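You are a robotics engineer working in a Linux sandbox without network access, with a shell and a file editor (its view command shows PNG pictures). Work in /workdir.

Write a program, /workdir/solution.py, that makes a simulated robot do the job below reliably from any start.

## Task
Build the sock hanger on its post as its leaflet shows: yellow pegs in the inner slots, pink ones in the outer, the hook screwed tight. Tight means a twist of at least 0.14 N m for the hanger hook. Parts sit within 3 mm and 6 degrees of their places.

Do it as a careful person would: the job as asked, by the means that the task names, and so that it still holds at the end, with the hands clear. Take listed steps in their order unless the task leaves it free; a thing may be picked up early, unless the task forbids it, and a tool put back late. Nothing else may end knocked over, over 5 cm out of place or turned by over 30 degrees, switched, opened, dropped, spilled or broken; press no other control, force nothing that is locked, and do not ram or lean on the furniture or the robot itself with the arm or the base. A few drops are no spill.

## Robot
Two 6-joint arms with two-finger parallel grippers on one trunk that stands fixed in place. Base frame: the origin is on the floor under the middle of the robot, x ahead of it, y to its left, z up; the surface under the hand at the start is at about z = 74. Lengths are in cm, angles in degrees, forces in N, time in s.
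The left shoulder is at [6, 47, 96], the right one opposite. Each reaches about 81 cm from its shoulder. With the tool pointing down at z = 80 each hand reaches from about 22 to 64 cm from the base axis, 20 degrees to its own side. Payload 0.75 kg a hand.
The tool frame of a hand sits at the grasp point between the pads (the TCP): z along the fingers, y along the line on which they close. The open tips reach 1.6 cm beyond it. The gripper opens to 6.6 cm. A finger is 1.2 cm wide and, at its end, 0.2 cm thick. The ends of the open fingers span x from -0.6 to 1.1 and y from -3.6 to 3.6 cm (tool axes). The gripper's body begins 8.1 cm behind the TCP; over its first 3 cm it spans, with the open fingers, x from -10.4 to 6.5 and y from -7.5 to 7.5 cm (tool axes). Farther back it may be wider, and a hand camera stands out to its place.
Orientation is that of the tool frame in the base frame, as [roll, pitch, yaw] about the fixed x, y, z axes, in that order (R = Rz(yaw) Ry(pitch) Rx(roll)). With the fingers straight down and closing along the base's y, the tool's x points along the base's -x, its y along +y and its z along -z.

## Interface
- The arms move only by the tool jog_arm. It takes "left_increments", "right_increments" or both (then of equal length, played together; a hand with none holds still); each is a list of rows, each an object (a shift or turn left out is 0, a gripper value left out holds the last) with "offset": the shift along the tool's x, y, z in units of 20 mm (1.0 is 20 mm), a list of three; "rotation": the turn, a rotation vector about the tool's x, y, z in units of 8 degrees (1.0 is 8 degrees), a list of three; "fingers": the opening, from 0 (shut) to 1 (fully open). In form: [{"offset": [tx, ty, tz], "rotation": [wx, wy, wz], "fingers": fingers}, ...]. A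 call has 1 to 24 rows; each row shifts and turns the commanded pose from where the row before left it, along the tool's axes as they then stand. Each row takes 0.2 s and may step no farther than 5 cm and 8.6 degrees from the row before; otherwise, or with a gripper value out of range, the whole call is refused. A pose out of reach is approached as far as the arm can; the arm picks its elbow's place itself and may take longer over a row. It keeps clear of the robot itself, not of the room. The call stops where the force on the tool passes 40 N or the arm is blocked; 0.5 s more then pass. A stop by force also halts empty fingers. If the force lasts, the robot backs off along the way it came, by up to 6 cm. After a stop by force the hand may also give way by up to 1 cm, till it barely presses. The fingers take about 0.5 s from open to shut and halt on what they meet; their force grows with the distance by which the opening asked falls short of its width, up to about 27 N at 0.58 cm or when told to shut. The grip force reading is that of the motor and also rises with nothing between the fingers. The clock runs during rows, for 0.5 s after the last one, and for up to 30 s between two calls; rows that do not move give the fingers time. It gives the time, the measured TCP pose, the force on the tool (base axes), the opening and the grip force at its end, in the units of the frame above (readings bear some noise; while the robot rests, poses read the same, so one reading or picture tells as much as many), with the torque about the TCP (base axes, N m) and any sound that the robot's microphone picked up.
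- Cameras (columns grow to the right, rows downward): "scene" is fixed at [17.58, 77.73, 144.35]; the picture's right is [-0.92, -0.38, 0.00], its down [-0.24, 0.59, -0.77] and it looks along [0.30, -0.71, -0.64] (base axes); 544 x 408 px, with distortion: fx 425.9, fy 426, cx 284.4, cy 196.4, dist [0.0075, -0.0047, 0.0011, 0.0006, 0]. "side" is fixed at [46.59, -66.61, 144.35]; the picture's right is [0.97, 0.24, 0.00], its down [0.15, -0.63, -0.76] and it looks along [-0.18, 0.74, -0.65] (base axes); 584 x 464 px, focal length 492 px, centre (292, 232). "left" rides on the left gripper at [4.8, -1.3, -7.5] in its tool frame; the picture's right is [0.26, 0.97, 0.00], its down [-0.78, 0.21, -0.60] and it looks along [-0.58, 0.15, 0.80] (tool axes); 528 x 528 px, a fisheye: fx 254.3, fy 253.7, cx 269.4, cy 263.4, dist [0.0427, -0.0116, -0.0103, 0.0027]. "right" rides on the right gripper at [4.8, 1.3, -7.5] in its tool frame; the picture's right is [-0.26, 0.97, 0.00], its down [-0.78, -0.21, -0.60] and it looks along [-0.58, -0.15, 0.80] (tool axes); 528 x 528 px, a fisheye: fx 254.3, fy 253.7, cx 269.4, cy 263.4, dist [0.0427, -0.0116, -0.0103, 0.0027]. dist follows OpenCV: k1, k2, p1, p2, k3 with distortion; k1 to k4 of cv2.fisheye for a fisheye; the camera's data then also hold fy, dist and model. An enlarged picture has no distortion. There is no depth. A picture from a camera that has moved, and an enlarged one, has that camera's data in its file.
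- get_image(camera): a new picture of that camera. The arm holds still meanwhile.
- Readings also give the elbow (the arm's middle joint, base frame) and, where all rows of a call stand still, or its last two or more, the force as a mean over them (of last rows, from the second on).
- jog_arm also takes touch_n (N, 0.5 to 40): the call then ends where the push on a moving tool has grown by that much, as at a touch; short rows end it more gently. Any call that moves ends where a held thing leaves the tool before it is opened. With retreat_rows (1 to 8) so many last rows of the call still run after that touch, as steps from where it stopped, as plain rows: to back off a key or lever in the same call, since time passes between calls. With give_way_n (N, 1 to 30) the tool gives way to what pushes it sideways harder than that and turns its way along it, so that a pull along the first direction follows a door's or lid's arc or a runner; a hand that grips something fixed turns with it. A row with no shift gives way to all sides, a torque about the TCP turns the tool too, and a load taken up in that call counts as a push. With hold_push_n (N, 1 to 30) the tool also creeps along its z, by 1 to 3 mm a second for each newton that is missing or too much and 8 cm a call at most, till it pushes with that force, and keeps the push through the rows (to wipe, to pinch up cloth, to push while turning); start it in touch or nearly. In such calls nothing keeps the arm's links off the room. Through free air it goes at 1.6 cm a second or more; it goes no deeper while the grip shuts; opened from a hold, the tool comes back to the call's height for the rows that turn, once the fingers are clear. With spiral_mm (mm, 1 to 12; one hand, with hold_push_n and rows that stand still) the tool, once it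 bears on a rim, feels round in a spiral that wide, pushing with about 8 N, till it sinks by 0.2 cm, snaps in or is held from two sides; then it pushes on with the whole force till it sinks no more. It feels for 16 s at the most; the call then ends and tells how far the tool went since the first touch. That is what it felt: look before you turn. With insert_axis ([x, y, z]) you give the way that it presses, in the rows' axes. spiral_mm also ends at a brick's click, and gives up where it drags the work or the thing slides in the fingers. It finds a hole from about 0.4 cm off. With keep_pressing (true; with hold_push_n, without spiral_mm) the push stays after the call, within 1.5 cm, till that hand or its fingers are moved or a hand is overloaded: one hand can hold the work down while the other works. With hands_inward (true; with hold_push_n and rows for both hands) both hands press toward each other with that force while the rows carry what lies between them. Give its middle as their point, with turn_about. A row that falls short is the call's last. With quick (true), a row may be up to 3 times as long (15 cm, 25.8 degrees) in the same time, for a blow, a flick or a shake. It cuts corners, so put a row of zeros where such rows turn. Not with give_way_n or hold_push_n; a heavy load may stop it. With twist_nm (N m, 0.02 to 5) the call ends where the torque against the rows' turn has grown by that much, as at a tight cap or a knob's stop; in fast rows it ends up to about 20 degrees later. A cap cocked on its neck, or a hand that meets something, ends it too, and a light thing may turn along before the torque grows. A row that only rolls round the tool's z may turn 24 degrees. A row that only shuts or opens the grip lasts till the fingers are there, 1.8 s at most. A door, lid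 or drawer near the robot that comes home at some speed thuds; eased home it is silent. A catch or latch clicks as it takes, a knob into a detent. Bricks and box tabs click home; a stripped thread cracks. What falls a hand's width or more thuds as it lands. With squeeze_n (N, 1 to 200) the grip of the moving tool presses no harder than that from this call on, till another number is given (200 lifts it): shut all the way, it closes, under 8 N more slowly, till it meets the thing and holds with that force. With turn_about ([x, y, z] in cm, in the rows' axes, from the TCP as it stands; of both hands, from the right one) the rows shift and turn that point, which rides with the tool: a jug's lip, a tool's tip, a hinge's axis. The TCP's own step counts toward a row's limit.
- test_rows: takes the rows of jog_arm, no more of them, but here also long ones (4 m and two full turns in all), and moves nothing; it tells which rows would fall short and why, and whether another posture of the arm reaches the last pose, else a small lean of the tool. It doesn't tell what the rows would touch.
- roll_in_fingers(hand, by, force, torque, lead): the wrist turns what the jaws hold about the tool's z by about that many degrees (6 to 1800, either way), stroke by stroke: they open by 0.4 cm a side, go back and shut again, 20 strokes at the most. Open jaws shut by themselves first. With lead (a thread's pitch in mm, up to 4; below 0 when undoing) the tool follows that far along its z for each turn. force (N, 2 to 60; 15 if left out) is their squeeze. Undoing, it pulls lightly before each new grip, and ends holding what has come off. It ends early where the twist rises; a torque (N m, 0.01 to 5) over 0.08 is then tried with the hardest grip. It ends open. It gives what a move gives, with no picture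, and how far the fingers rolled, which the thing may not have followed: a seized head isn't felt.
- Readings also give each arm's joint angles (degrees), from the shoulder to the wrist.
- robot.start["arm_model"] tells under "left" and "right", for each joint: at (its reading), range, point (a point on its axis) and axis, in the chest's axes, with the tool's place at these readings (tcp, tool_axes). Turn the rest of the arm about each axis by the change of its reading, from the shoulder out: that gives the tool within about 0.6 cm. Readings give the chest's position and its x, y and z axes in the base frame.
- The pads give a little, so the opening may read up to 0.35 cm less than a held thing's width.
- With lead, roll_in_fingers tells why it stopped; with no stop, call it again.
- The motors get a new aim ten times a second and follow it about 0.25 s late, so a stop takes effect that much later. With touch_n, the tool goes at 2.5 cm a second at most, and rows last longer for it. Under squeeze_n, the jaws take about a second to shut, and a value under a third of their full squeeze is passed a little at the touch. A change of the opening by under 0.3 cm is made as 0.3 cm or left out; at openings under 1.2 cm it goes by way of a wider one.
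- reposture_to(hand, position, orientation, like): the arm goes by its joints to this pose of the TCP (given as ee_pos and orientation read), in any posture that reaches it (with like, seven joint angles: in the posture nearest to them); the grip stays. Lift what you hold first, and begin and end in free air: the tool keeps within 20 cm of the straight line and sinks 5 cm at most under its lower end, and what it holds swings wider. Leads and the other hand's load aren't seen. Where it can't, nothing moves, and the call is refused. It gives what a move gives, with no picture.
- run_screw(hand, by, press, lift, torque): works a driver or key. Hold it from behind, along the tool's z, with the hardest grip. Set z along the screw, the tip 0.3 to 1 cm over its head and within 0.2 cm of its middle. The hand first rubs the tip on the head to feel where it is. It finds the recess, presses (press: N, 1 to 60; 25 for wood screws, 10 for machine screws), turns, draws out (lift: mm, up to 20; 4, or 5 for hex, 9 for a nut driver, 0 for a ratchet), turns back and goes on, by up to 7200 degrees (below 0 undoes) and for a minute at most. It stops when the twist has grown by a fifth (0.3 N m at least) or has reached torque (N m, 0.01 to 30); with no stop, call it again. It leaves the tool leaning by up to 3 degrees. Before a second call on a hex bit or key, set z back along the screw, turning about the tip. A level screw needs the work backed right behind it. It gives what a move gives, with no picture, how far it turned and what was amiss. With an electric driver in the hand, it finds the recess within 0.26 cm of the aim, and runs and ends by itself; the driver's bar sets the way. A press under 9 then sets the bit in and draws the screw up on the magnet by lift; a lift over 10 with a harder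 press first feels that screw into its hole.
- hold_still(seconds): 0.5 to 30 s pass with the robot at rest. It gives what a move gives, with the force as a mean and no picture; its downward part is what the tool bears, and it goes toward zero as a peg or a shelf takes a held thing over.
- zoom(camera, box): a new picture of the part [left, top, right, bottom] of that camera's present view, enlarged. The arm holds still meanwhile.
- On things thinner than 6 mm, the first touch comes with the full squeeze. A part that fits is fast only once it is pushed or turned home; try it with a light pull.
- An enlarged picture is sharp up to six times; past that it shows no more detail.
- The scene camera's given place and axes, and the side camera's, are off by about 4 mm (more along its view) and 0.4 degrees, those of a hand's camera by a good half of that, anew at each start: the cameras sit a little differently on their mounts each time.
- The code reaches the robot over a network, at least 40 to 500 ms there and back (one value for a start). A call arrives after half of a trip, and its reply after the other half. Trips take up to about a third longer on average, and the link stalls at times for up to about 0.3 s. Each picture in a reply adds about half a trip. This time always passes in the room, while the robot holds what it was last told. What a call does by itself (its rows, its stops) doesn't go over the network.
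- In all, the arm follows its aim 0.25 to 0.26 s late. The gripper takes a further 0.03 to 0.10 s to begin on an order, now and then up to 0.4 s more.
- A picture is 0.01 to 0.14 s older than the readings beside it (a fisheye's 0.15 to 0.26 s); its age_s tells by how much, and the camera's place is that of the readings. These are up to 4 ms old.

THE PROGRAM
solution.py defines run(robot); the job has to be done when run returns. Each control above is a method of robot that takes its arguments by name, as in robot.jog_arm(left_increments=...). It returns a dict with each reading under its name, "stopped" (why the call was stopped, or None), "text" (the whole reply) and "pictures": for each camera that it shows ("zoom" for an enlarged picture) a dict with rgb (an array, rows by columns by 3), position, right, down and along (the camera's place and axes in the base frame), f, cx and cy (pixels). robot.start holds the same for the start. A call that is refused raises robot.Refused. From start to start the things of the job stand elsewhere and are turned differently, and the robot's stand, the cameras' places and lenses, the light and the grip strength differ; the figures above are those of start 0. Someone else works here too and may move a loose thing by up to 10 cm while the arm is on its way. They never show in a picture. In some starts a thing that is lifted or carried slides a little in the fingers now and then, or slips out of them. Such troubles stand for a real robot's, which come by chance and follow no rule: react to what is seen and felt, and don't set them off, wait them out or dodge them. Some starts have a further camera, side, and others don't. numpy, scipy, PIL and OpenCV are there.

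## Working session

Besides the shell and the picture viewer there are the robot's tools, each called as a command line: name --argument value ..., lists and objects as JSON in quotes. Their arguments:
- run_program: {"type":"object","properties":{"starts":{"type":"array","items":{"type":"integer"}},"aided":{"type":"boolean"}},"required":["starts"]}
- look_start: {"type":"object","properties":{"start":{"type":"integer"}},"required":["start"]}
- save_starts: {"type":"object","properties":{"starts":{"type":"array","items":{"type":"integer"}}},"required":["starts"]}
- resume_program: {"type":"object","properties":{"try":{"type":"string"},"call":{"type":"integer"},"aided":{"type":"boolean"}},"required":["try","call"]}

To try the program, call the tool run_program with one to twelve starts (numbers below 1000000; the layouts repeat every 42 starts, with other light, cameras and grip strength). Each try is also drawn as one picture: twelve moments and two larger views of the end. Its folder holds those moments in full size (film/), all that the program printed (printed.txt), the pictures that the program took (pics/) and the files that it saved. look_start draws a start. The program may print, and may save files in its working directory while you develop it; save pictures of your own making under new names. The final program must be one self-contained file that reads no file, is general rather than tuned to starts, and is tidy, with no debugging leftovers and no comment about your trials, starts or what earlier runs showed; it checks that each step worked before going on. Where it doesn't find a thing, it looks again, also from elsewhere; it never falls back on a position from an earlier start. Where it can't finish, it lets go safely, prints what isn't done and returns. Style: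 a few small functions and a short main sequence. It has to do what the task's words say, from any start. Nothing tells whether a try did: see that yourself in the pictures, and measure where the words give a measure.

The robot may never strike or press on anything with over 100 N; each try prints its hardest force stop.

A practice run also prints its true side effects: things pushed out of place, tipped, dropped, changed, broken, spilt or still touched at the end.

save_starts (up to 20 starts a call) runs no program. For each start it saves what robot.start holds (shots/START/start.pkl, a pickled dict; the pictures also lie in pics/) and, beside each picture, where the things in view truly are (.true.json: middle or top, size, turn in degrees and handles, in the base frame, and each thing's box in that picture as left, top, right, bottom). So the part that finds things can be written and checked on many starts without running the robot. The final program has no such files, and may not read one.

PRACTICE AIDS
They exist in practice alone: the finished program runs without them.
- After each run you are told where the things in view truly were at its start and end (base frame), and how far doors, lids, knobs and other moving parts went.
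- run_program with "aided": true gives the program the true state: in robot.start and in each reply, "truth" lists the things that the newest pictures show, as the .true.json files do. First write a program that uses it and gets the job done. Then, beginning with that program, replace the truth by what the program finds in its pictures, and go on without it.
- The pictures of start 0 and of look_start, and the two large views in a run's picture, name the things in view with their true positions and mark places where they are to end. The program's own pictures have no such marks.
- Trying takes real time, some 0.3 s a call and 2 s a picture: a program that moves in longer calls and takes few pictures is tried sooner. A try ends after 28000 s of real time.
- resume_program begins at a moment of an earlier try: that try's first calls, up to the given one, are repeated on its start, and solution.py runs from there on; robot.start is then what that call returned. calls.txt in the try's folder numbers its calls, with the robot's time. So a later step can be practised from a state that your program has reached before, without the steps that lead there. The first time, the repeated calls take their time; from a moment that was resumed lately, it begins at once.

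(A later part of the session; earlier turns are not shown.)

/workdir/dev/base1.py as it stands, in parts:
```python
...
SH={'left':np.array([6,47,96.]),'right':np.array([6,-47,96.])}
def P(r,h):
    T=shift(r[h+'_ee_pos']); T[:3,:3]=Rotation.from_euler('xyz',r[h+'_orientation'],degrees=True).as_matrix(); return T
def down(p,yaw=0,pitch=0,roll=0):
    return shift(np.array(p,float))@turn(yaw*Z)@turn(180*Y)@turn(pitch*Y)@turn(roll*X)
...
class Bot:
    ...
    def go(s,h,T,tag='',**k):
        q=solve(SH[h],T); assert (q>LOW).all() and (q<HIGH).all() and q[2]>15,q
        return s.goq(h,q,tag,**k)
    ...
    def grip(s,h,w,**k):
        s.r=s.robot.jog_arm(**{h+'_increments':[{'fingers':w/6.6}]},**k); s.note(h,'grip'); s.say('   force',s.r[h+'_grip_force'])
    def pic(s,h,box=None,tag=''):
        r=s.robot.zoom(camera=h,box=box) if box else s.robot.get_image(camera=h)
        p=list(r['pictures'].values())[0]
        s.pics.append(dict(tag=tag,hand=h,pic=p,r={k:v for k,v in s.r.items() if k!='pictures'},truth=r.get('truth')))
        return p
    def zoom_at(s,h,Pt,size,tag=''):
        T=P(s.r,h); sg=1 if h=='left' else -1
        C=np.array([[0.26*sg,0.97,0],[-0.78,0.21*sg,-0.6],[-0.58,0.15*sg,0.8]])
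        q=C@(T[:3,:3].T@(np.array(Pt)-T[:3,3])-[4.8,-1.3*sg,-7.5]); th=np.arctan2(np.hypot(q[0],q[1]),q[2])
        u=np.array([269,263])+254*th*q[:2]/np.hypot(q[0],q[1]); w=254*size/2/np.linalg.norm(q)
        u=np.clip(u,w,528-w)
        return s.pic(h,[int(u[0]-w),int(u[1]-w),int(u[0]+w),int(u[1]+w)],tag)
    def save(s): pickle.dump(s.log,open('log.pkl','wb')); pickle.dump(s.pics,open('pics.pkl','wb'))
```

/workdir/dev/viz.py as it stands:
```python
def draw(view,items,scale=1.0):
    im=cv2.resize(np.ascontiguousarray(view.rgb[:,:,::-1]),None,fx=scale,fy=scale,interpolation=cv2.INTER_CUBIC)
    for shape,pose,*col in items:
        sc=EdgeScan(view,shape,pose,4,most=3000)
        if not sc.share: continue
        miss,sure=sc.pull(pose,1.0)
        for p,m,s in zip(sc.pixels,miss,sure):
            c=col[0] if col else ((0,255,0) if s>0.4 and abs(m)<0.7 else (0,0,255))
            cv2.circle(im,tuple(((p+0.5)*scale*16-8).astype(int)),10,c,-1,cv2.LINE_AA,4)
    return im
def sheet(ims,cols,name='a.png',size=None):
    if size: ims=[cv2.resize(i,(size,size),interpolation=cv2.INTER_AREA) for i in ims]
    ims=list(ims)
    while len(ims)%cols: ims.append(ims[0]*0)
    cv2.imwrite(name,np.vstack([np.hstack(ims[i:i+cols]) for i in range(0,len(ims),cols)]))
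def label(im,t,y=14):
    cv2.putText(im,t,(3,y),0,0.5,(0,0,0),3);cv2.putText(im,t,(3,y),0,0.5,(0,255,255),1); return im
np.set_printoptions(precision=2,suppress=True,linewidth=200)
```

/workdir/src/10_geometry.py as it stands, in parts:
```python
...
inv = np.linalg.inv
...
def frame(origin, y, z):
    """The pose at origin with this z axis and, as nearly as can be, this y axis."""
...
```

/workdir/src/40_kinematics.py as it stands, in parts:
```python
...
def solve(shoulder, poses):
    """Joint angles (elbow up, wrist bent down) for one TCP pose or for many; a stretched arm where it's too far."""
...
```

run_program --starts '[0,3,11]'

```text
start 0: the program ran to its end; ended at 231 s after 181 calls; force stops 0; side effects: none; picture: runs/010_start0/film.png
truly, at the start (base frame, cm): hanger arm middle [53.8, 14.0, 75.5], turned -101.0 degrees; hanger arm middle [42.1, 14.5, 75.5], turned 168.0 degrees; hanger arm middle [47.4, 27.7, 75.8], turned 146.0 degrees; hanger arm middle [29.2, 35.4, 76.8], turned -90.0 degrees; yellow peg middle [47.7, -15.0, 79.0], turned -90.0 degrees; yellow peg middle [47.7, -25.0, 79.0], turned -90.0 degrees; yellow peg middle [39.7, -30.0, 79.0], turned -90.0 degrees; yellow peg middle [39.7, -20.0, 79.0], turned -90.0 degrees; pink peg middle [47.7, -20.0, 79.0], turned -90.0 degrees; pink peg middle [47.7, -30.0, 79.0], turned -90.0 degrees; pink peg middle [39.7, -15.0, 79.0], turned -90.0 degrees; pink peg middle [39.7, -25.0, 79.0], turned -90.0 degrees; hanger hook middle [30.7, -19.0, 80.0], turned -90.0 degrees; hanger hub middle [40.2, 6.0, 83.4], turned -45.0 degrees; sock hanger board middle [40.7, 6.0, 77.8], turned -90.0 degrees
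truly, at the end (base frame, cm): hanger arm middle [53.8, 14.0, 75.5], turned -101.0 degrees; hanger arm middle [42.1, 14.5, 75.5], turned 168.0 degrees; hanger arm middle [47.4, 27.7, 75.8], turned 146.0 degrees; hanger arm middle [29.2, 35.4, 76.8], turned -90.0 degrees; yellow peg middle [47.7, -15.0, 79.0], turned -90.0 degrees; yellow peg middle [47.7, -25.0, 79.0], turned -90.0 degrees; yellow peg middle [39.7, -30.0, 79.0], turned -90.0 degrees; yellow peg middle [39.7, -20.0, 79.0], turned -90.0 degrees; pink peg middle [47.7, -20.0, 79.0], turned -90.0 degrees; pink peg middle [47.7, -30.0, 79.0], turned -90.0 degrees; pink peg middle [39.7, -15.0, 79.0], turned -90.0 degrees; pink peg middle [39.7, -25.0, 79.0], turned -90.0 degrees; hanger hook middle [30.7, -19.0, 80.0], turned -90.0 degrees; sock hanger leaflet middle [69.0, 11.8, 87.3], turned -93.0 degrees; hanger hub middle [40.2, 6.0, 83.4], turned -45.0 degrees; sock hanger board middle [40.7, 6.0, 77.8], turned -90.0 degrees

start 3: the program ran to its end; ended at 234 s after 181 calls; force stops 0; side effects: none; picture: runs/010_start3/film.png
truly, at the start (base frame, cm): hanger arm middle [58.4, 24.5, 75.5], turned 87.0 degrees; hanger arm middle [48.2, 30.3, 76.8], turned -90.0 degrees; hanger arm middle [41.6, 18.2, 75.5], turned -71.0 degrees; hanger arm middle [37.0, 35.0, 76.7], turned -16.0 degrees; yellow peg middle [52.7, -20.0, 79.0], turned -90.0 degrees; yellow peg middle [52.7, -30.0, 79.0], turned -90.0 degrees; yellow peg middle [44.7, -35.0, 79.0], turned -90.0 degrees; yellow peg middle [44.7, -25.0, 79.0], turned -90.0 degrees; pink peg middle [52.7, -25.0, 79.0], turned -90.0 degrees; pink peg middle [52.7, -35.0, 79.0], turned -90.0 degrees; pink peg middle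 [44.7, -20.0, 79.0], turned -90.0 degrees; pink peg middle [44.7, -30.0, 79.0], turned -90.0 degrees; hanger hook middle [32.3, -21.0, 77.5], turned 52.0 degrees; hanger hub middle [45.2, 1.0, 83.4], turned -45.0 degrees; sock hanger board middle [45.7, 1.0, 77.8], turned -90.0 degrees
truly, at the end (base frame, cm): hanger arm middle [58.4, 24.5, 75.5], turned 87.0 degrees; hanger arm middle [48.2, 30.3, 76.8], turned -90.0 degrees; hanger arm middle [41.6, 18.2, 75.5], turned -71.0 degrees; hanger arm middle [37.0, 35.0, 76.7], turned -16.0 degrees; yellow peg middle [52.7, -20.0, 79.0], turned -90.0 degrees; yellow peg middle [52.7, -30.0, 79.0], turned -90.0 degrees; yellow peg middle [44.7, -35.0, 79.0], turned -90.0 degrees; yellow peg middle [44.7, -25.0, 79.0], turned -90.0 degrees; pink peg middle [52.7, -25.0, 79.0], turned -90.0 degrees; pink peg middle [52.7, -35.0, 79.0], turned -90.0 degrees; pink peg middle [44.7, -20.0, 79.0], turned -90.0 degrees; pink peg middle [44.7, -30.0, 79.0], turned -90.0 degrees; hanger hook middle [32.3, -21.0, 77.5], turned 52.0 degrees; hanger hub middle [45.2, 1.0, 83.4], turned -45.0 degrees; sock hanger leaflet middle [75.0, -1.4, 87.3], turned -94.0 degrees; sock hanger board middle [45.7, 1.0, 77.8], turned -90.0 degrees

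start 11: the program ran to its end; ended at 272 s after 181 calls; force stops 0; side effects: none; picture: runs/010_start11/film.png
truly, at the start (base frame, cm): hanger arm middle [53.5, 23.0, 75.5], turned 179.0 degrees; hanger arm middle [61.3, 36.0, 76.4], turned 175.0 degrees; hanger arm middle [36.7, 24.5, 75.1], turned -168.0 degrees; hanger arm middle [41.5, 32.4, 76.8], turned -160.0 degrees; yellow peg middle [57.7, -15.0, 79.0], turned -90.0 degrees; yellow peg middle [57.7, -25.0, 79.0], turned -90.0 degrees; yellow peg middle [49.7, -30.0, 79.0], turned -90.0 degrees; yellow peg middle [49.7, -20.0, 79.0], turned -90.0 degrees; pink peg middle [57.7, -20.0, 79.0], turned -90.0 degrees; pink peg middle [57.7, -30.0, 79.0], turned -90.0 degrees; pink peg middle [49.7, -15.0, 79.0], turned -90.0 degrees; pink peg middle [49.7, -25.0, 79.0], turned -90.0 degrees; hanger hook middle [42.1, -22.6, 77.5], turned -15.0 degrees; hanger hub middle [50.2, 6.0, 83.4], turned -45.0 degrees; sock hanger board middle [50.7, 6.0, 77.8], turned -90.0 degrees
truly, at the end (base frame, cm): hanger arm middle [53.5, 23.0, 75.5], turned 179.0 degrees; hanger arm middle [61.3, 36.0, 76.4], turned 175.0 degrees; hanger arm middle [36.7, 24.5, 75.1], turned -168.0 degrees; hanger arm middle [41.5, 32.4, 76.8], turned -160.0 degrees; yellow peg middle [57.7, -15.0, 79.0], turned -90.0 degrees; yellow peg middle [57.7, -25.0, 79.0], turned -90.0 degrees; yellow peg middle [49.7, -30.0, 79.0], turned -90.0 degrees; yellow peg middle [49.7, -20.0, 79.0], turned -90.0 degrees; pink peg middle [57.7, -20.0, 79.0], turned -90.0 degrees; pink peg middle [57.7, -30.0, 79.0], turned -90.0 degrees; pink peg middle [49.7, -15.0, 79.0], turned -90.0 degrees; pink peg middle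 [49.7, -25.0, 79.0], turned -90.0 degrees; hanger hook middle [42.1, -22.6, 77.5], turned -15.0 degrees; hanger hub middle [50.2, 6.0, 83.4], turned -45.0 degrees; sock hanger board middle [50.7, 6.0, 77.8], turned -90.0 degrees; sock hanger leaflet middle [82.4, 7.3, 87.3], turned -98.0 degrees
```

```bash
cd /workdir; head -36 runs/010_start0/log.txt | cut -c1-230; echo; sed -n 35,68p runs/010_start11/log.txt | cut -c1-230
```

```text
r  1.8 q [ 28.3  -20.32 106.57   0.19  94.1   28.41] lag [ 0.31 -0.18  0.49 -0.19 -0.67  0.2 ] p [ 28.   -35.08 108.18] e [ 0.   -0.08  0.18] F [2.7, 0.8, 2.2] [0.01, 0.12, 0.0] 6.61 
l far 3.4 q [-45.33  22.68  70.83   5.05  67.08 -17.06] lag [-0.1   0.31  0.93  0.67 -1.06  0.19] p [ 44.9    9.95 100.74] e [-0.1  -0.05  0.74] F [-0.7, 0.5, 1.6] [0.04, 0.07, -0.01] 6.61 
l step 0.3 4.1 q [-45.35  22.71  71.31   5.54  66.29 -16.84] lag [0.21 0.57 0.15 0.48 0.03 0.27] p [ 45.06   9.98 100.51] e [-0.23 -0.27  0.62] F [0.5, 0.1, 1.9] [0.08, 0.12, 0.01] 6.61 
l step 0.3 4.9 q [-45.07  23.13  71.22   5.65  66.72 -16.38] lag [ 0.24  0.46 -0.05  0.66 -0.1   0.11] p [ 45.21  10.25 100.13] e [-0.36 -0.25  0.36] F [-2.6, 3.1, -0.6] [-0.1, -0.06, 0.03] 6.61 
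l step 0.3 5.7 q [-44.81  23.29  71.39   6.33  66.97 -15.95] lag [ 0.28  0.59 -0.53  0.29 -0.04 -0.02] p [45.44 10.68 99.86] e [-0.42 -0.08  0.2 ] F [-3.1, 3.2, -1.2] [-0.14, -0.05, -0.01] 6.61 
l step 0.3 6.4 q [-44.28  23.55  71.32   6.31  66.97 -15.46] lag [ 0.05  0.63 -0.76  0.61  0.26 -0.21] p [45.8  11.01 99.66] e [-0.34 -0.01  0.12] F [-2.5, 3.5, -1.1] [0.01, 0.02, 0.0] 6.61 
l step 0.3 7.2 q [-43.93  24.    70.7    6.8   67.57 -15.19] lag [-0.    0.48 -0.43  0.42 -0.04 -0.18] p [46.18 11.33 99.59] e [-0.24  0.05  0.16] F [-4.1, 3.9, -1.5] [-0.05, -0.06, -0.05] 6.61 
l step 0.3 8.0 q [-43.7   24.4   70.15   6.78  68.12 -14.84] lag [ 0.07  0.38 -0.18  0.74 -0.29 -0.23] p [46.36 11.46 99.5 ] e [-0.34 -0.09  0.18] F [-4.5, 3.3, -1.8] [-0.08, -0.01, -0.05] 6.61 
l step 0.3 8.7 q [-43.27  24.67  69.89   7.18  68.28 -14.39] lag [-0.06  0.41 -0.22  0.64 -0.15 -0.38] p [46.76 11.82 99.41] e [-0.22  0.01  0.21] F [-4.5, 3.4, -1.8] [-0.13, -0.07, 0.0] 6.61 
l step -0.3 9.5 q [-43.28  24.71  69.78   7.1   68.23 -14.37] lag [-0.35  0.07  0.19  0.42 -0.4  -0.7 ] p [46.78 11.75 99.44] e [0.08 0.2  0.12] F [-0.9, 0.8, 0.3] [0.1, 0.09, -0.01] 6.61 
l step -0.3 10.4 q [-43.47  24.76  69.69   6.66  68.19 -14.76] lag [-0.46 -0.28  0.58  0.56 -0.66 -0.61] p [46.6  11.48 99.44] e [0.18 0.2  0.01] F [2.0, -1.3, 1.3] [0.05, 0.06, 0.0] 6.61 
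l step -0.3 11.1 q [-43.99  24.83  69.68   6.74  67.96 -15.49] lag [-0.24 -0.65  0.88  0.17 -0.73 -0.18] p [46.35 11.07 99.4 ] e [ 0.21  0.05 -0.14] F [2.5, -2.4, 0.6] [0.1, 0.07, 0.01] 6.61 
l step -0.3 11.9 q [-44.15  24.8   70.27   6.17  67.57 -15.66] lag [-0.38 -0.92  0.59  0.44 -0.65 -0.31] p [46.05 10.89 99.08] e [ 0.19  0.13 -0.58] F [3.8, -3.3, 0.7] [0.11, 0.07, 0.0] 6.61 
l step -0.3 12.9 q [-44.44  24.75  70.94   5.8   66.86 -15.95] lag [-0.39 -1.17  0.22  0.51 -0.23 -0.32] p [45.76 10.61 98.77] e [ 0.19  0.11 -1.  ] F [4.2, -3.5, -0.2] [0.0, 0.03, 0.0] 6.61 
l step -0.3 13.6 q [-44.6   24.53  71.07   5.53  66.79 -16.18] lag [-0.53 -1.25  0.4   0.49 -0.46 -0.39] p [45.57 10.46 98.9 ] e [ 0.28  0.21 -0.99] F [5.5, -4.1, 1.1] [0.04, 0.04, -0.01] 6.61 
l step -0.3 14.4 q [-45.23  24.34  71.08   5.54  66.65 -16.86] lag [-0.2  -1.36  0.68  0.17 -0.63 -0.01] p [45.19 10.01 99.08] e [ 0.19  0.01 -0.92] F [5.3, -3.8, 0.7] [0.11, 0.08, 0.0] 6.61 
l step -0.3 15.2 q [-45.46  24.15  71.36   5.31  66.4  -17.18] lag [-0.27 -1.46  0.7   0.11 -0.67  0.01] p [44.96  9.82 99.11] e [ 0.25  0.07 -1.01] F [4.4, -3.8, 1.0] [0.05, 0.0, 0.0] 6.61 
l step -0.3 16.0 q [-45.92  23.74  71.78   4.97  66.08 -17.38] lag [-0.11 -1.36  0.58  0.15 -0.65 -0.09] p [44.53  9.49 99.25] e [ 0.11 -0.02 -0.98] F [4.3, -5.1, 0.0] [0.07, 0.06, 0.01] 6.61 
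l step -0.3 16.8 q [-46.23  23.34  72.33   4.73  65.64 -17.87] lag [-0.11 -1.26  0.33  0.09 -0.51  0.09] p [44.21  9.29 99.32] e [ 0.08  0.03 -1.03] F [3.7, -4.4, 1.7] [0.09, 0.05, 0.02] 6.61 
l step -0.3 17.6 q [-46.37  22.8   72.91   4.4   64.97 -18.04] lag [-0.26 -1.01  0.06  0.12 -0.14 -0.03] p [44.01  9.14 99.53] e [ 0.18  0.12 -0.93] F [5.0, -5.2, 0.3] [0.09, 0.05, 0.0] 6.61 
l step -0.3 18.4 q [-46.6   22.57  73.08   3.95  64.88 -18.06] lag [-0.33 -1.09  0.18  0.26 -0.36 -0.31] p [43.72  8.93 99.63] e [ 0.18  0.14 -0.95] F [4.2, -5.0, 1.2] [0.1, 0.08, 0.0] 6.61 
l step 1.5 19.1 q [-45.46  22.55  72.33   5.18  65.85 -16.97] lag [ 0.03  0.43 -0.57  0.54  0.18  0.1 ] p [ 44.73   9.99 100.05] e [-0.27 -0.01  0.05] F [-4.2, 4.0, -2.3] [-0.12, -0.06, 0.0] 6.61 
l step 0.1 19.9 q [-45.45  22.66  72.23   5.18  65.94 -16.77] lag [ 0.11  0.42 -0.56  0.64  0.18 -0.  ] p [ 44.75   9.99 100.  ] e [-0.35 -0.09  0.04] F [-2.6, 2.0, -0.9] [-0.04, -0.06, -0.01] 6.61 
l step 0.1 20.6 q [-45.2   22.67  72.18   5.15  65.98 -16.43] lag [-0.04  0.51 -0.61  0.76  0.24 -0.24] p [ 44.91  10.15 100.02] e [-0.28 -0.02  0.1 ] F [-2.8, 3.0, -0.9] [-0.03, -0.03, 0.0] 6.61 
l step 0.1 21.4 q [-45.13  22.67  72.28   5.69  66.02 -16.41] lag [-0.    0.61 -0.82  0.32  0.31 -0.16] p [45.04 10.35 99.96] e [-0.25  0.1   0.07] F [-3.7, 2.5, -2.6] [-0.11, -0.06, -0.02] 6.61 
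l step 0.0 22.2 q [-45.16  22.72  72.19   5.81  66.1  -16.47] lag [ 0.02  0.56 -0.72  0.21  0.23 -0.1 ] p [45.06 10.35 99.97] e [-0.23  0.1   0.08] F [-3.3, 3.2, -1.2] [-0.07, -0.03, 0.0] 6.61 
l step 0.0 23.0 q [-45.16  22.72  72.19   5.81  66.1  -16.47] lag [ 0.02  0.56 -0.72  0.21  0.23 -0.1 ] p [45.06 10.35 99.97] e [-0.23  0.1   0.08] F [-3.4, 3.7, -0.1] [-0.09, -0.08, -0.02] 6.61 
l step -3.0 23.7 q [-48.26  21.2   74.48   2.88  63.47 -19.29] lag [ 0.13 -0.92 -0.02  0.14 -0.15 -0.28] p [ 42.23   7.74 100.16] e [-0.11 -0.12 -0.89] F [3.5, -4.8, 1.5] [0.14, 0.01, 0.04] 6.61 
l step -0.1 24.5 q [-48.24  21.17  74.65   2.75  63.38 -19.51] lag [ 0.01 -0.99 -0.08  0.17 -0.15 -0.16] p [ 42.19   7.75 100.09] e [-0.05 -0.04 -1.  ] F [2.1, -3.1, -0.5] [0.0, -0.03, -0.01] 6.61 
l step -0.1 25.3 q [-48.27  21.16  74.63   2.8   63.41 -19.65] lag [-0.07 -1.08  0.03  0.02 -0.29 -0.13] p [ 42.18   7.75 100.11] e [ 0.05  0.03 -1.02] F [2.3, -2.7, -1.3] [-0.1, -0.07, 0.02] 6.61 
l step 4.0 26.2 q [-44.19  23.55  71.41   6.36  66.6  -15.98] lag [-0.14  0.53 -0.75  0.45  0.53  0.2 ] p [45.93 11.02 99.65] e [-0.12  0.09  0.07] F [-3.5, 3.3, -2.0] [-0.08, -0.08, -0.02] 6.61 
l far 27.9 q [-45.71  30.91  66.45   1.07  33.34  -1.75] lag [-0.1   0.29 -0.58  0.06 -0.41  0.28] p [ 51.87   0.28 101.77] e [-0.13  0.28 -0.23] F [-3.7, 2.7, -0.4] [0.09, 0.06, -0.02] 6.61 
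l step 0.3 28.9 q [-45.64  31.01  66.41   1.08  32.88  -1.06] lag [ 0.14  0.49 -0.83  0.36  0.35 -0.11] p [ 52.01   0.24 101.81] e [-0.31 -0.01 -0.  ] F [-4.0, 3.8, -1.3] [-0.02, -0.09, 0.0] 6.61 
l step 0.3 29.7 q [-45.42  31.58  65.59   1.69  33.74  -1.09] lag [ 0.22  0.22 -0.31  0.04 -0.21  0.23] p [ 52.35   0.43 101.58] e [-0.29 -0.07 -0.05] F [-4.3, 4.9, -1.4] [-0.03, -0.11, -0.01] 6.61 
l step 0.3 30.6 q [-45.1   31.62  65.61   2.1   33.67  -1.03] lag [ 0.19  0.48 -0.63 -0.07  0.16  0.46] p [ 52.68   0.74 101.54] e [-0.28 -0.01  0.1 ] F [-3.4, 1.3, -0.1] [0.06, 0.04, -0.02] 6.61 
l step 0.3 31.4 q [-44.79  32.06  65.13   1.9   34.18  -0.04] lag [ 0.18  0.34 -0.45  0.44 -0.05 -0.23] p [ 52.95   0.92 101.28] e [-0.33 -0.09  0.03] F [-4.7, 4.8, -1.5] [-0.07, -0.05, 0.0] 6.61 

l step 0.3 38.4 q [-45.12  31.44  65.59   1.86  33.96  -0.7 ] lag [ 0.22  0.66 -0.61  0.17 -0.13  0.14] p [ 52.57   0.74 101.68] e [-0.39 -0.01  0.24] F [-3.6, 3.7, -0.6] [-0.02, -0.03, -0.05] 6.59 
l step 0.3 39.4 q [-44.87  31.8   65.42   2.1   34.26  -0.39] lag [ 0.27  0.6  -0.74  0.23 -0.13  0.12] p [ 52.82   0.97 101.33] e [-0.46 -0.04  0.08] F [-3.1, 2.3, -0.2] [0.08, 0.11, 0.03] 6.59 
l step 0.3 40.4 q [-44.45  32.33  64.81   2.34  34.4    0.09] lag [ 0.15  0.37 -0.43  0.29  0.03 -0.06] p [ 53.33   1.21 101.16] e [-0.27 -0.06  0.1 ] F [-4.9, 4.7, -0.9] [-0.08, -0.05, 0.0] 6.59 
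l step 0.3 41.4 q [-44.05  32.91  63.86   2.33  35.33   0.69] lag [ 0.05  0.09  0.21  0.61 -0.59 -0.35] p [ 53.74   1.47 100.99] e [-0.18 -0.06  0.11] F [-4.3, 4.6, -0.7] [-0.09, -0.11, -0.02] 6.59 
l step 0.3 42.4 q [-43.89  33.02  63.91   2.88  35.13   0.67] lag [ 0.19  0.28 -0.14  0.35 -0.09 -0.04] p [ 53.97   1.65 100.88] e [-0.26 -0.15  0.19] F [-4.4, 3.8, 0.0] [-0.02, -0.07, -0.01] 6.59 
l step -0.3 43.4 q [-43.74  33.05  63.81   2.42  35.31   1.03] lag [-0.26 -0.04  0.27  0.51 -0.58 -0.69] p [ 54.02   1.72 100.88] e [0.1  0.19 0.  ] F [-0.1, -1.2, -0.6] [0.12, 0.07, -0.02] 6.59 
l step -0.3 44.4 q [-44.07  33.02  63.93   2.57  35.15   0.27] lag [-0.24 -0.32  0.44  0.06 -0.72 -0.24] p [ 53.78   1.47 100.85] e [ 0.18  0.2  -0.21] F [-0.6, 0.8, 0.2] [0.01, 0.0, 0.0] 6.59 
l step -0.3 45.4 q [-44.35  33.05  64.26   2.3   34.45  -0.19] lag [-0.25 -0.65  0.42  0.04 -0.32 -0.07] p [ 53.56   1.14 100.75] e [ 0.28  0.13 -0.5 ] F [3.7, -2.8, 0.7] [0.16, 0.03, 0.0] 6.59 
l step -0.3 46.4 q [-44.69  32.98  64.93   1.93  34.06  -0.32] lag [-0.21 -0.88  0.04  0.11 -0.23 -0.25] p [ 53.15   0.89 100.4 ] e [ 0.19  0.14 -1.04] F [4.0, -5.3, 0.8] [0.1, 0.05, -0.02] 6.59 
l step -0.3 47.4 q [-44.95  32.98  64.99   1.78  34.02  -0.84] lag [-0.25 -1.18  0.28 -0.05 -0.49 -0.03] p [ 52.91   0.66 100.36] e [ 0.27  0.16 -1.27] F [3.4, -3.8, -1.0] [-0.03, -0.09, 0.0] 6.59 
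l step -0.3 48.4 q [-45.19  32.79  65.48   0.94  33.63  -0.44] lag [-0.31 -1.29  0.1   0.49 -0.4  -0.73] p [ 52.55   0.4  100.3 ] e [ 0.23  0.15 -1.51] F [5.5, -4.2, 0.3] [0.1, 0.04, 0.01] 6.59 
l step -0.3 49.4 q [-45.59  32.77  65.46   0.97  33.57  -1.2 ] lag [-0.22 -1.57  0.41  0.16 -0.64 -0.26] p [ 52.24   0.07 100.35] e [ 0.24  0.07 -1.65] F [2.9, -3.4, -0.1] [-0.02, 0.03, 0.0] 6.59 
l step -0.3 50.4 q [-46.01  32.19  66.08   1.13  32.93  -2.01] lag [-0.09 -1.29  0.09 -0.29 -0.3   0.24] p [ 51.85  -0.19 100.7 ] e [ 0.17  0.05 -1.49] F [4.4, -5.2, -0.1] [0.06, 0.1, 0.01] 6.59 
l step -0.3 51.4 q [-46.33  31.98  66.33   1.13  32.68  -2.61] lag [-0.07 -1.38  0.14 -0.6  -0.35  0.55] p [ 51.56  -0.42 100.81] e [ 0.21  0.06 -1.56] F [5.9, -6.0, 0.6] [0.08, 0.12, 0.02] 6.59 
l step -0.3 52.4 q [-46.57  31.91  66.35   0.4   32.7   -2.35] lag [-0.13 -1.61  0.42 -0.17 -0.67 -0.01] p [ 51.25  -0.69 100.87] e [ 0.23  0.03 -1.69] F [2.7, -3.4, -1.9] [-0.03, -0.05, -0.01] 6.59 
l step -0.3 53.4 q [-47.07  31.49  66.55   0.56  32.3   -3.11] lag [ 0.07 -1.49  0.52 -0.63 -0.57  0.45] p [ 50.85  -1.06 101.3 ] e [ 0.15 -0.11 -1.45] F [5.2, -6.2, 0.4] [0.08, 0.12, 0.01] 6.59 
l step -0.3 54.4 q [-47.07  31.35  66.65   0.05  32.1   -3.18] lag [-0.23 -1.65  0.73 -0.42 -0.67  0.22] p [ 50.78  -1.13 101.44] e [ 0.41  0.05 -1.5 ] F [4.9, -5.1, 0.6] [0.09, 0.1, -0.02] 6.59 
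l step 1.5 55.5 q [-45.65  31.38  66.54   0.46  32.68  -1.2 ] lag [-0.15 -0.18 -0.66  0.67  0.25 -0.26] p [ 51.95   0.12 101.34] e [-0.05  0.12 -0.66] F [-2.3, 2.7, -0.5] [-0.07, -0.05, 0.01] 6.59 
l step 0.1 56.5 q [-45.66  31.4   66.41   0.75  32.79  -1.32] lag [-0.04 -0.1  -0.63  0.48  0.24 -0.05] p [ 51.99   0.14 101.39] e [-0.12  0.06 -0.55] F [-1.8, 2.2, -1.4] [-0.05, -0.07, 0.04] 6.59 
l step 0.1 57.5 q [-45.66  31.45  66.09   1.14  33.27  -1.31] lag [ 0.06 -0.05 -0.41  0.2  -0.14  0.05] p [ 52.04   0.2  101.46] e [-0.18  0.04 -0.42] F [-3.1, 2.2, -1.2] [-0.05, -0.08, -0.01] 6.59 
l step 0.1 58.5 q [-45.56  31.42  66.09   1.08  33.29  -1.07] lag [ 0.05  0.08 -0.52  0.35 -0.06 -0.09] p [ 52.11   0.28 101.48] e [-0.21  0.03 -0.33] F [-2.8, 1.8, -1.0] [-0.01, -0.05, -0.01] 6.59 
l step 0.0 59.5 q [-45.54  31.42  66.08   1.06  33.31  -1.05] lag [ 0.04  0.08 -0.5   0.37 -0.08 -0.12] p [ 52.12   0.29 101.49] e [-0.2   0.04 -0.32] F [-2.9, 2.7, -0.7] [-0.01, -0.04, 0.04] 6.59 
l step 0.0 60.5 q [-45.54  31.45  66.     1.06  33.36  -1.04] lag [ 0.04  0.06 -0.42  0.37 -0.13 -0.12] p [ 52.13   0.28 101.51] e [-0.19  0.03 -0.3 ] F [-2.9, 1.4, -0.6] [0.0, -0.03, -0.02] 6.59 
l step -3.0 61.7 q [-48.47  29.92  67.76  -1.57  31.29  -3.7 ] lag [-0.04 -1.42  0.82  0.   -1.06 -0.47] p [ 49.18  -2.18 102.43] e [ 0.14 -0.11 -1.26] F [3.9, -5.4, 0.0] [0.1, 0.08, -0.04] 6.59 
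l step -0.1 62.7 q [-48.48  29.72  68.22  -1.75  30.95  -4.11] lag [-0.12 -1.31  0.46  0.08 -0.82 -0.15] p [ 49.09  -2.15 102.39] e [ 0.16 -0.01 -1.36] F [5.8, -6.3, 0.7] [0.08, 0.08, 0.02] 6.59 
l step -0.1 63.7 q [-48.5   29.64  68.34  -1.96  30.64  -4.29] lag [-0.21 -1.34  0.43  0.19 -0.61 -0.08] p [ 49.07  -2.2  102.46] e [ 0.25  0.01 -1.35] F [4.7, -6.2, 0.9] [0.13, 0.05, -0.01] 6.59 
l step 4.0 64.9 q [-44.52  31.98  64.89   1.88  34.41  -0.38] lag [-0.18  0.32 -0.11  0.35 -0.38  0.02] p [ 53.17   1.13 101.49] e [-0.01  0.21  0.18] F [-3.6, 4.7, -0.9] [-0.13, -0.01, 0.0] 6.59 
l far 67.7 q [-30.48  -1.92 107.85  -0.27  73.76 -49.81] lag [ 0.11 -0.44  0.41  0.27  0.33 -0.57] p [35.21 29.7  97.95] e [ 0.21 -0.3  -0.05] F [2.8, -1.6, -0.1] [-0.05, -0.14, -0.01] 6.59 
l step 0.3 68.7 q [-30.2   -1.9  107.95  -0.34  74.49 -49.8 ] lag [ 0.12 -0.15  0.    0.64 -0.09 -0.28] p [35.02 29.98 97.89] e [-0.17 -0.23 -0.09] F [-0.1, -0.3, -1.1] [-0.1, -0.11, -0.01] 6.59 
l step 0.3 69.7 q [-29.94  -1.9  107.9    0.09  74.73 -49.66] lag [ 0.16  0.15 -0.24  0.51 -0.03 -0.11] p [35.12 30.26 97.92] e [-0.25 -0.17 -0.03] F [-1.8, 0.9, -1.8] [-0.1, -0.09, 0.01] 6.59 
l step 0.3 70.7 q [-29.44  -1.89 107.84   0.09  74.77 -49.26] lag [-0.04  0.44 -0.48  0.81  0.23 -0.22] p [35.28 30.51 97.94] e [-0.27 -0.13  0.01] F [-0.9, -1.2, -0.6] [-0.03, 0.0, 0.0] 6.59 
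l step 0.3 71.7 q [-29.36  -1.7  107.45   0.44  75.19 -49.18] lag [ 0.18  0.54 -0.4   0.76  0.1  -0.  ] p [35.4  30.63 98.02] e [-0.33 -0.23  0.12] F [-3.0, 1.2, -1.2] [-0.11, -0.1, 0.02] 6.59 
l step 0.3 72.7 q [-29.23  -1.43 107.35   0.87  75.21 -49.16] lag [ 0.35  0.58 -0.59  0.63  0.39  0.28] p [35.56 30.8  97.92] e [-0.35 -0.28  0.04] F [-2.5, 1.4, -1.6] [-0.07, -0.09, 0.03] 6.59 
l step 0.3 73.7 q [-28.88  -1.22 107.26   1.23  75.31 -48.8 ] lag [ 0.3   0.67 -0.81  0.57  0.59  0.22] p [35.73 31.08 97.84] e [-0.36 -0.22 -0.01] F [-1.7, 0.9, -1.3] [-0.11, -0.1, 0.0] 6.59 
```

```bash
cd /workdir
cat > dev/x6.py <<'E'
def run(robot):
    b=Bot(robot)
    try:
        # right camera looks along +y, level, at the left gripper
        cam=np.eye(4); cam[:3,:3]=np.array([[-0.26,0.97,0],[-0.78,-0.21,-0.6],[-0.58,-0.15,0.8]]).T; cam[:3,:3]=Rotation.from_matrix(cam[:3,:3]).as_matrix(); cam[:3,3]=4.8,1.3,-7.5
        C=frame(np.array([32,-20,112.]),-Z,Y); T=C@inv(cam); print(solve(SH['right'],T))
        b.go('right',down([30,-30,108]))
        b.go('right',T)
        for yaw in (0,-90,-180,90,-45,-135):
            b.go('left',down([32,14,105],yaw)); b.pic('right',[114,114,414,414],'g%d'%yaw)
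            if yaw in(0,-90):
                b.grip('left',2.0); b.pic('right',[114,114,414,414],'h%d'%yaw); b.zoom_at('right',[32,14,108],14,'f%d'%yaw); b.grip('left',6.6)
        b.go('left',down([32,14,105],0)); b.pic('right',tag='whole')
        b.go('left',down([40,14,110],0,-75)); b.pic('right',tag='whole')
        b.go('left',down([40,20,100],0,0))
        for w in (6.6,4,2,0):
            b.grip('left',w); b.pic('left',tag='own'); b.zoom_at('left',P(b.r,'left')[:3,3],9,'ownz')
    finally: b.save()
E
cat src/10_geometry.py src/40_kinematics.py dev/base1.py dev/x6.py > solution.py; python -c "
exec(open('solution.py').read())
cam=np.eye(4); cam[:3,:3]=np.array([[-0.26,0.97,0],[-0.78,-0.21,-0.6],[-0.58,-0.15,0.8]]).T; cam[:3,:3]=Rotation.from_matrix(cam[:3,:3]).as_matrix(); cam[:3,3]=4.8,1.3,-7.5
C=frame(np.array([32,-20,112.]),-Z,Y); T=C@inv(cam); print(T,solve(SH['right'],T))
C=frame(np.array([32,-20,112.]),Z,Y); T=C@inv(cam); print(T,solve(SH['right'],T))
for yaw in (0,-90,-180,90,-45,-135): print(solve(SH['left'],down([32,14,105],yaw)))"
```

```text
[[ -0.26   0.97  -0.    31.96]
 [ -0.58  -0.15   0.8  -11.01]
 [  0.77   0.21   0.6  112.5 ]
 [  0.     0.     0.     1.  ]] [ 37.49  14.77 125.11 139.9   98.27  16.15]
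[[  0.26  -0.97   0.    32.04]
 [ -0.58  -0.15   0.8  -11.01]
 [ -0.77  -0.21  -0.6  111.5 ]
 [  0.     0.     0.     1.  ]] [ 37.51  -5.84 101.57  49.29  56.82 -85.23]
[-51.77  11.83  76.51   0.    91.66 -51.77]
[-51.77  11.83  76.51  -0.    91.66  38.23]
[-51.77  11.83  76.51  -0.    91.66 128.23]
[ -51.77   11.83   76.51    0.     91.66 -141.77]
[-51.77  11.83  76.51   0.    91.66  -6.77]
[-51.77  11.83  76.51  -0.    91.66  83.23]
```

```bash
cd /workdir && sed -i 's/frame(np.array(\[32,-20,112.\]),-Z,Y)/frame(np.array([32,-22,112.]),Z,Y)/; s/; print(solve(SH\[.right.\],T))//' dev/x6.py && cat src/10_geometry.py src/40_kinematics.py dev/base1.py dev/x6.py > solution.py
```

```text
(no output)
```

run_program --starts '[0]'

```text
start 0: the program ran to its end; ended at 46 s after 40 calls; force stops 0; side effects: none; picture: runs/011_start0/film.png
truly, at the start (base frame, cm): hanger arm middle [53.8, 14.0, 75.5], turned -101.0 degrees; hanger arm middle [42.1, 14.5, 75.5], turned 168.0 degrees; hanger arm middle [47.4, 27.7, 75.8], turned 146.0 degrees; hanger arm middle [29.2, 35.4, 76.8], turned -90.0 degrees; yellow peg middle [47.7, -15.0, 79.0], turned -90.0 degrees; yellow peg middle [47.7, -25.0, 79.0], turned -90.0 degrees; yellow peg middle [39.7, -30.0, 79.0], turned -90.0 degrees; yellow peg middle [39.7, -20.0, 79.0], turned -90.0 degrees; pink peg middle [47.7, -20.0, 79.0], turned -90.0 degrees; pink peg middle [47.7, -30.0, 79.0], turned -90.0 degrees; pink peg middle [39.7, -15.0, 79.0], turned -90.0 degrees; pink peg middle [39.7, -25.0, 79.0], turned -90.0 degrees; hanger hook middle [30.7, -19.0, 80.0], turned -90.0 degrees; hanger hub middle [40.2, 6.0, 83.4], turned -45.0 degrees; sock hanger board middle [40.7, 6.0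, 77.8], turned -90.0 degrees
truly, at the end (base frame, cm): hanger arm middle [53.8, 14.0, 75.5], turned -101.0 degrees; hanger arm middle [42.1, 14.5, 75.5], turned 168.0 degrees; hanger arm middle [47.4, 27.7, 75.8], turned 146.0 degrees; hanger arm middle [29.2, 35.4, 76.8], turned -90.0 degrees; yellow peg middle [47.7, -15.0, 79.0], turned -90.0 degrees; yellow peg middle [47.7, -25.0, 79.0], turned -90.0 degrees; yellow peg middle [39.7, -30.0, 79.0], turned -90.0 degrees; yellow peg middle [39.7, -20.0, 79.0], turned -90.0 degrees; pink peg middle [47.7, -20.0, 79.0], turned -90.0 degrees; pink peg middle [47.7, -30.0, 79.0], turned -90.0 degrees; pink peg middle [39.7, -15.0, 79.0], turned -90.0 degrees; pink peg middle [39.7, -25.0, 79.0], turned -90.0 degrees; hanger hook middle [30.7, -19.0, 80.0], turned -90.0 degrees; hanger hub middle [40.2, 6.0, 83.4], turned -45.0 degrees; sock hanger board middle [40.7, 6.0, 77.8], turned -90.0 degrees; sock hanger leaflet middle [69.0, 11.8, 87.3], turned -93.0 degrees
```

```bash
cd /workdir && cat > dev/env.py <<'E'
import glob,pickle,time,json,sys
for f in ['src/10_geometry.py','src/30_vision.py','src/40_kinematics.py','dev/shapes0.py','dev/viz.py','dev/base1.py']: exec(open(f).read())
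E
python - <<'E'
exec(open('dev/env.py').read())
ps=pickle.load(open('runs/011_start0/pics.pkl','rb'))
g=lambda im:(255*(im/255.)**0.55).astype(np.uint8)
ims=[label(g(np.ascontiguousarray(p['pic']['rgb'][:,:,::-1])),p['tag']) for p in ps]
sheet(ims[:12],4,'a.png',480); sheet(ims[12:],4,'b.png',480)
E
```

```text
(no output)
```

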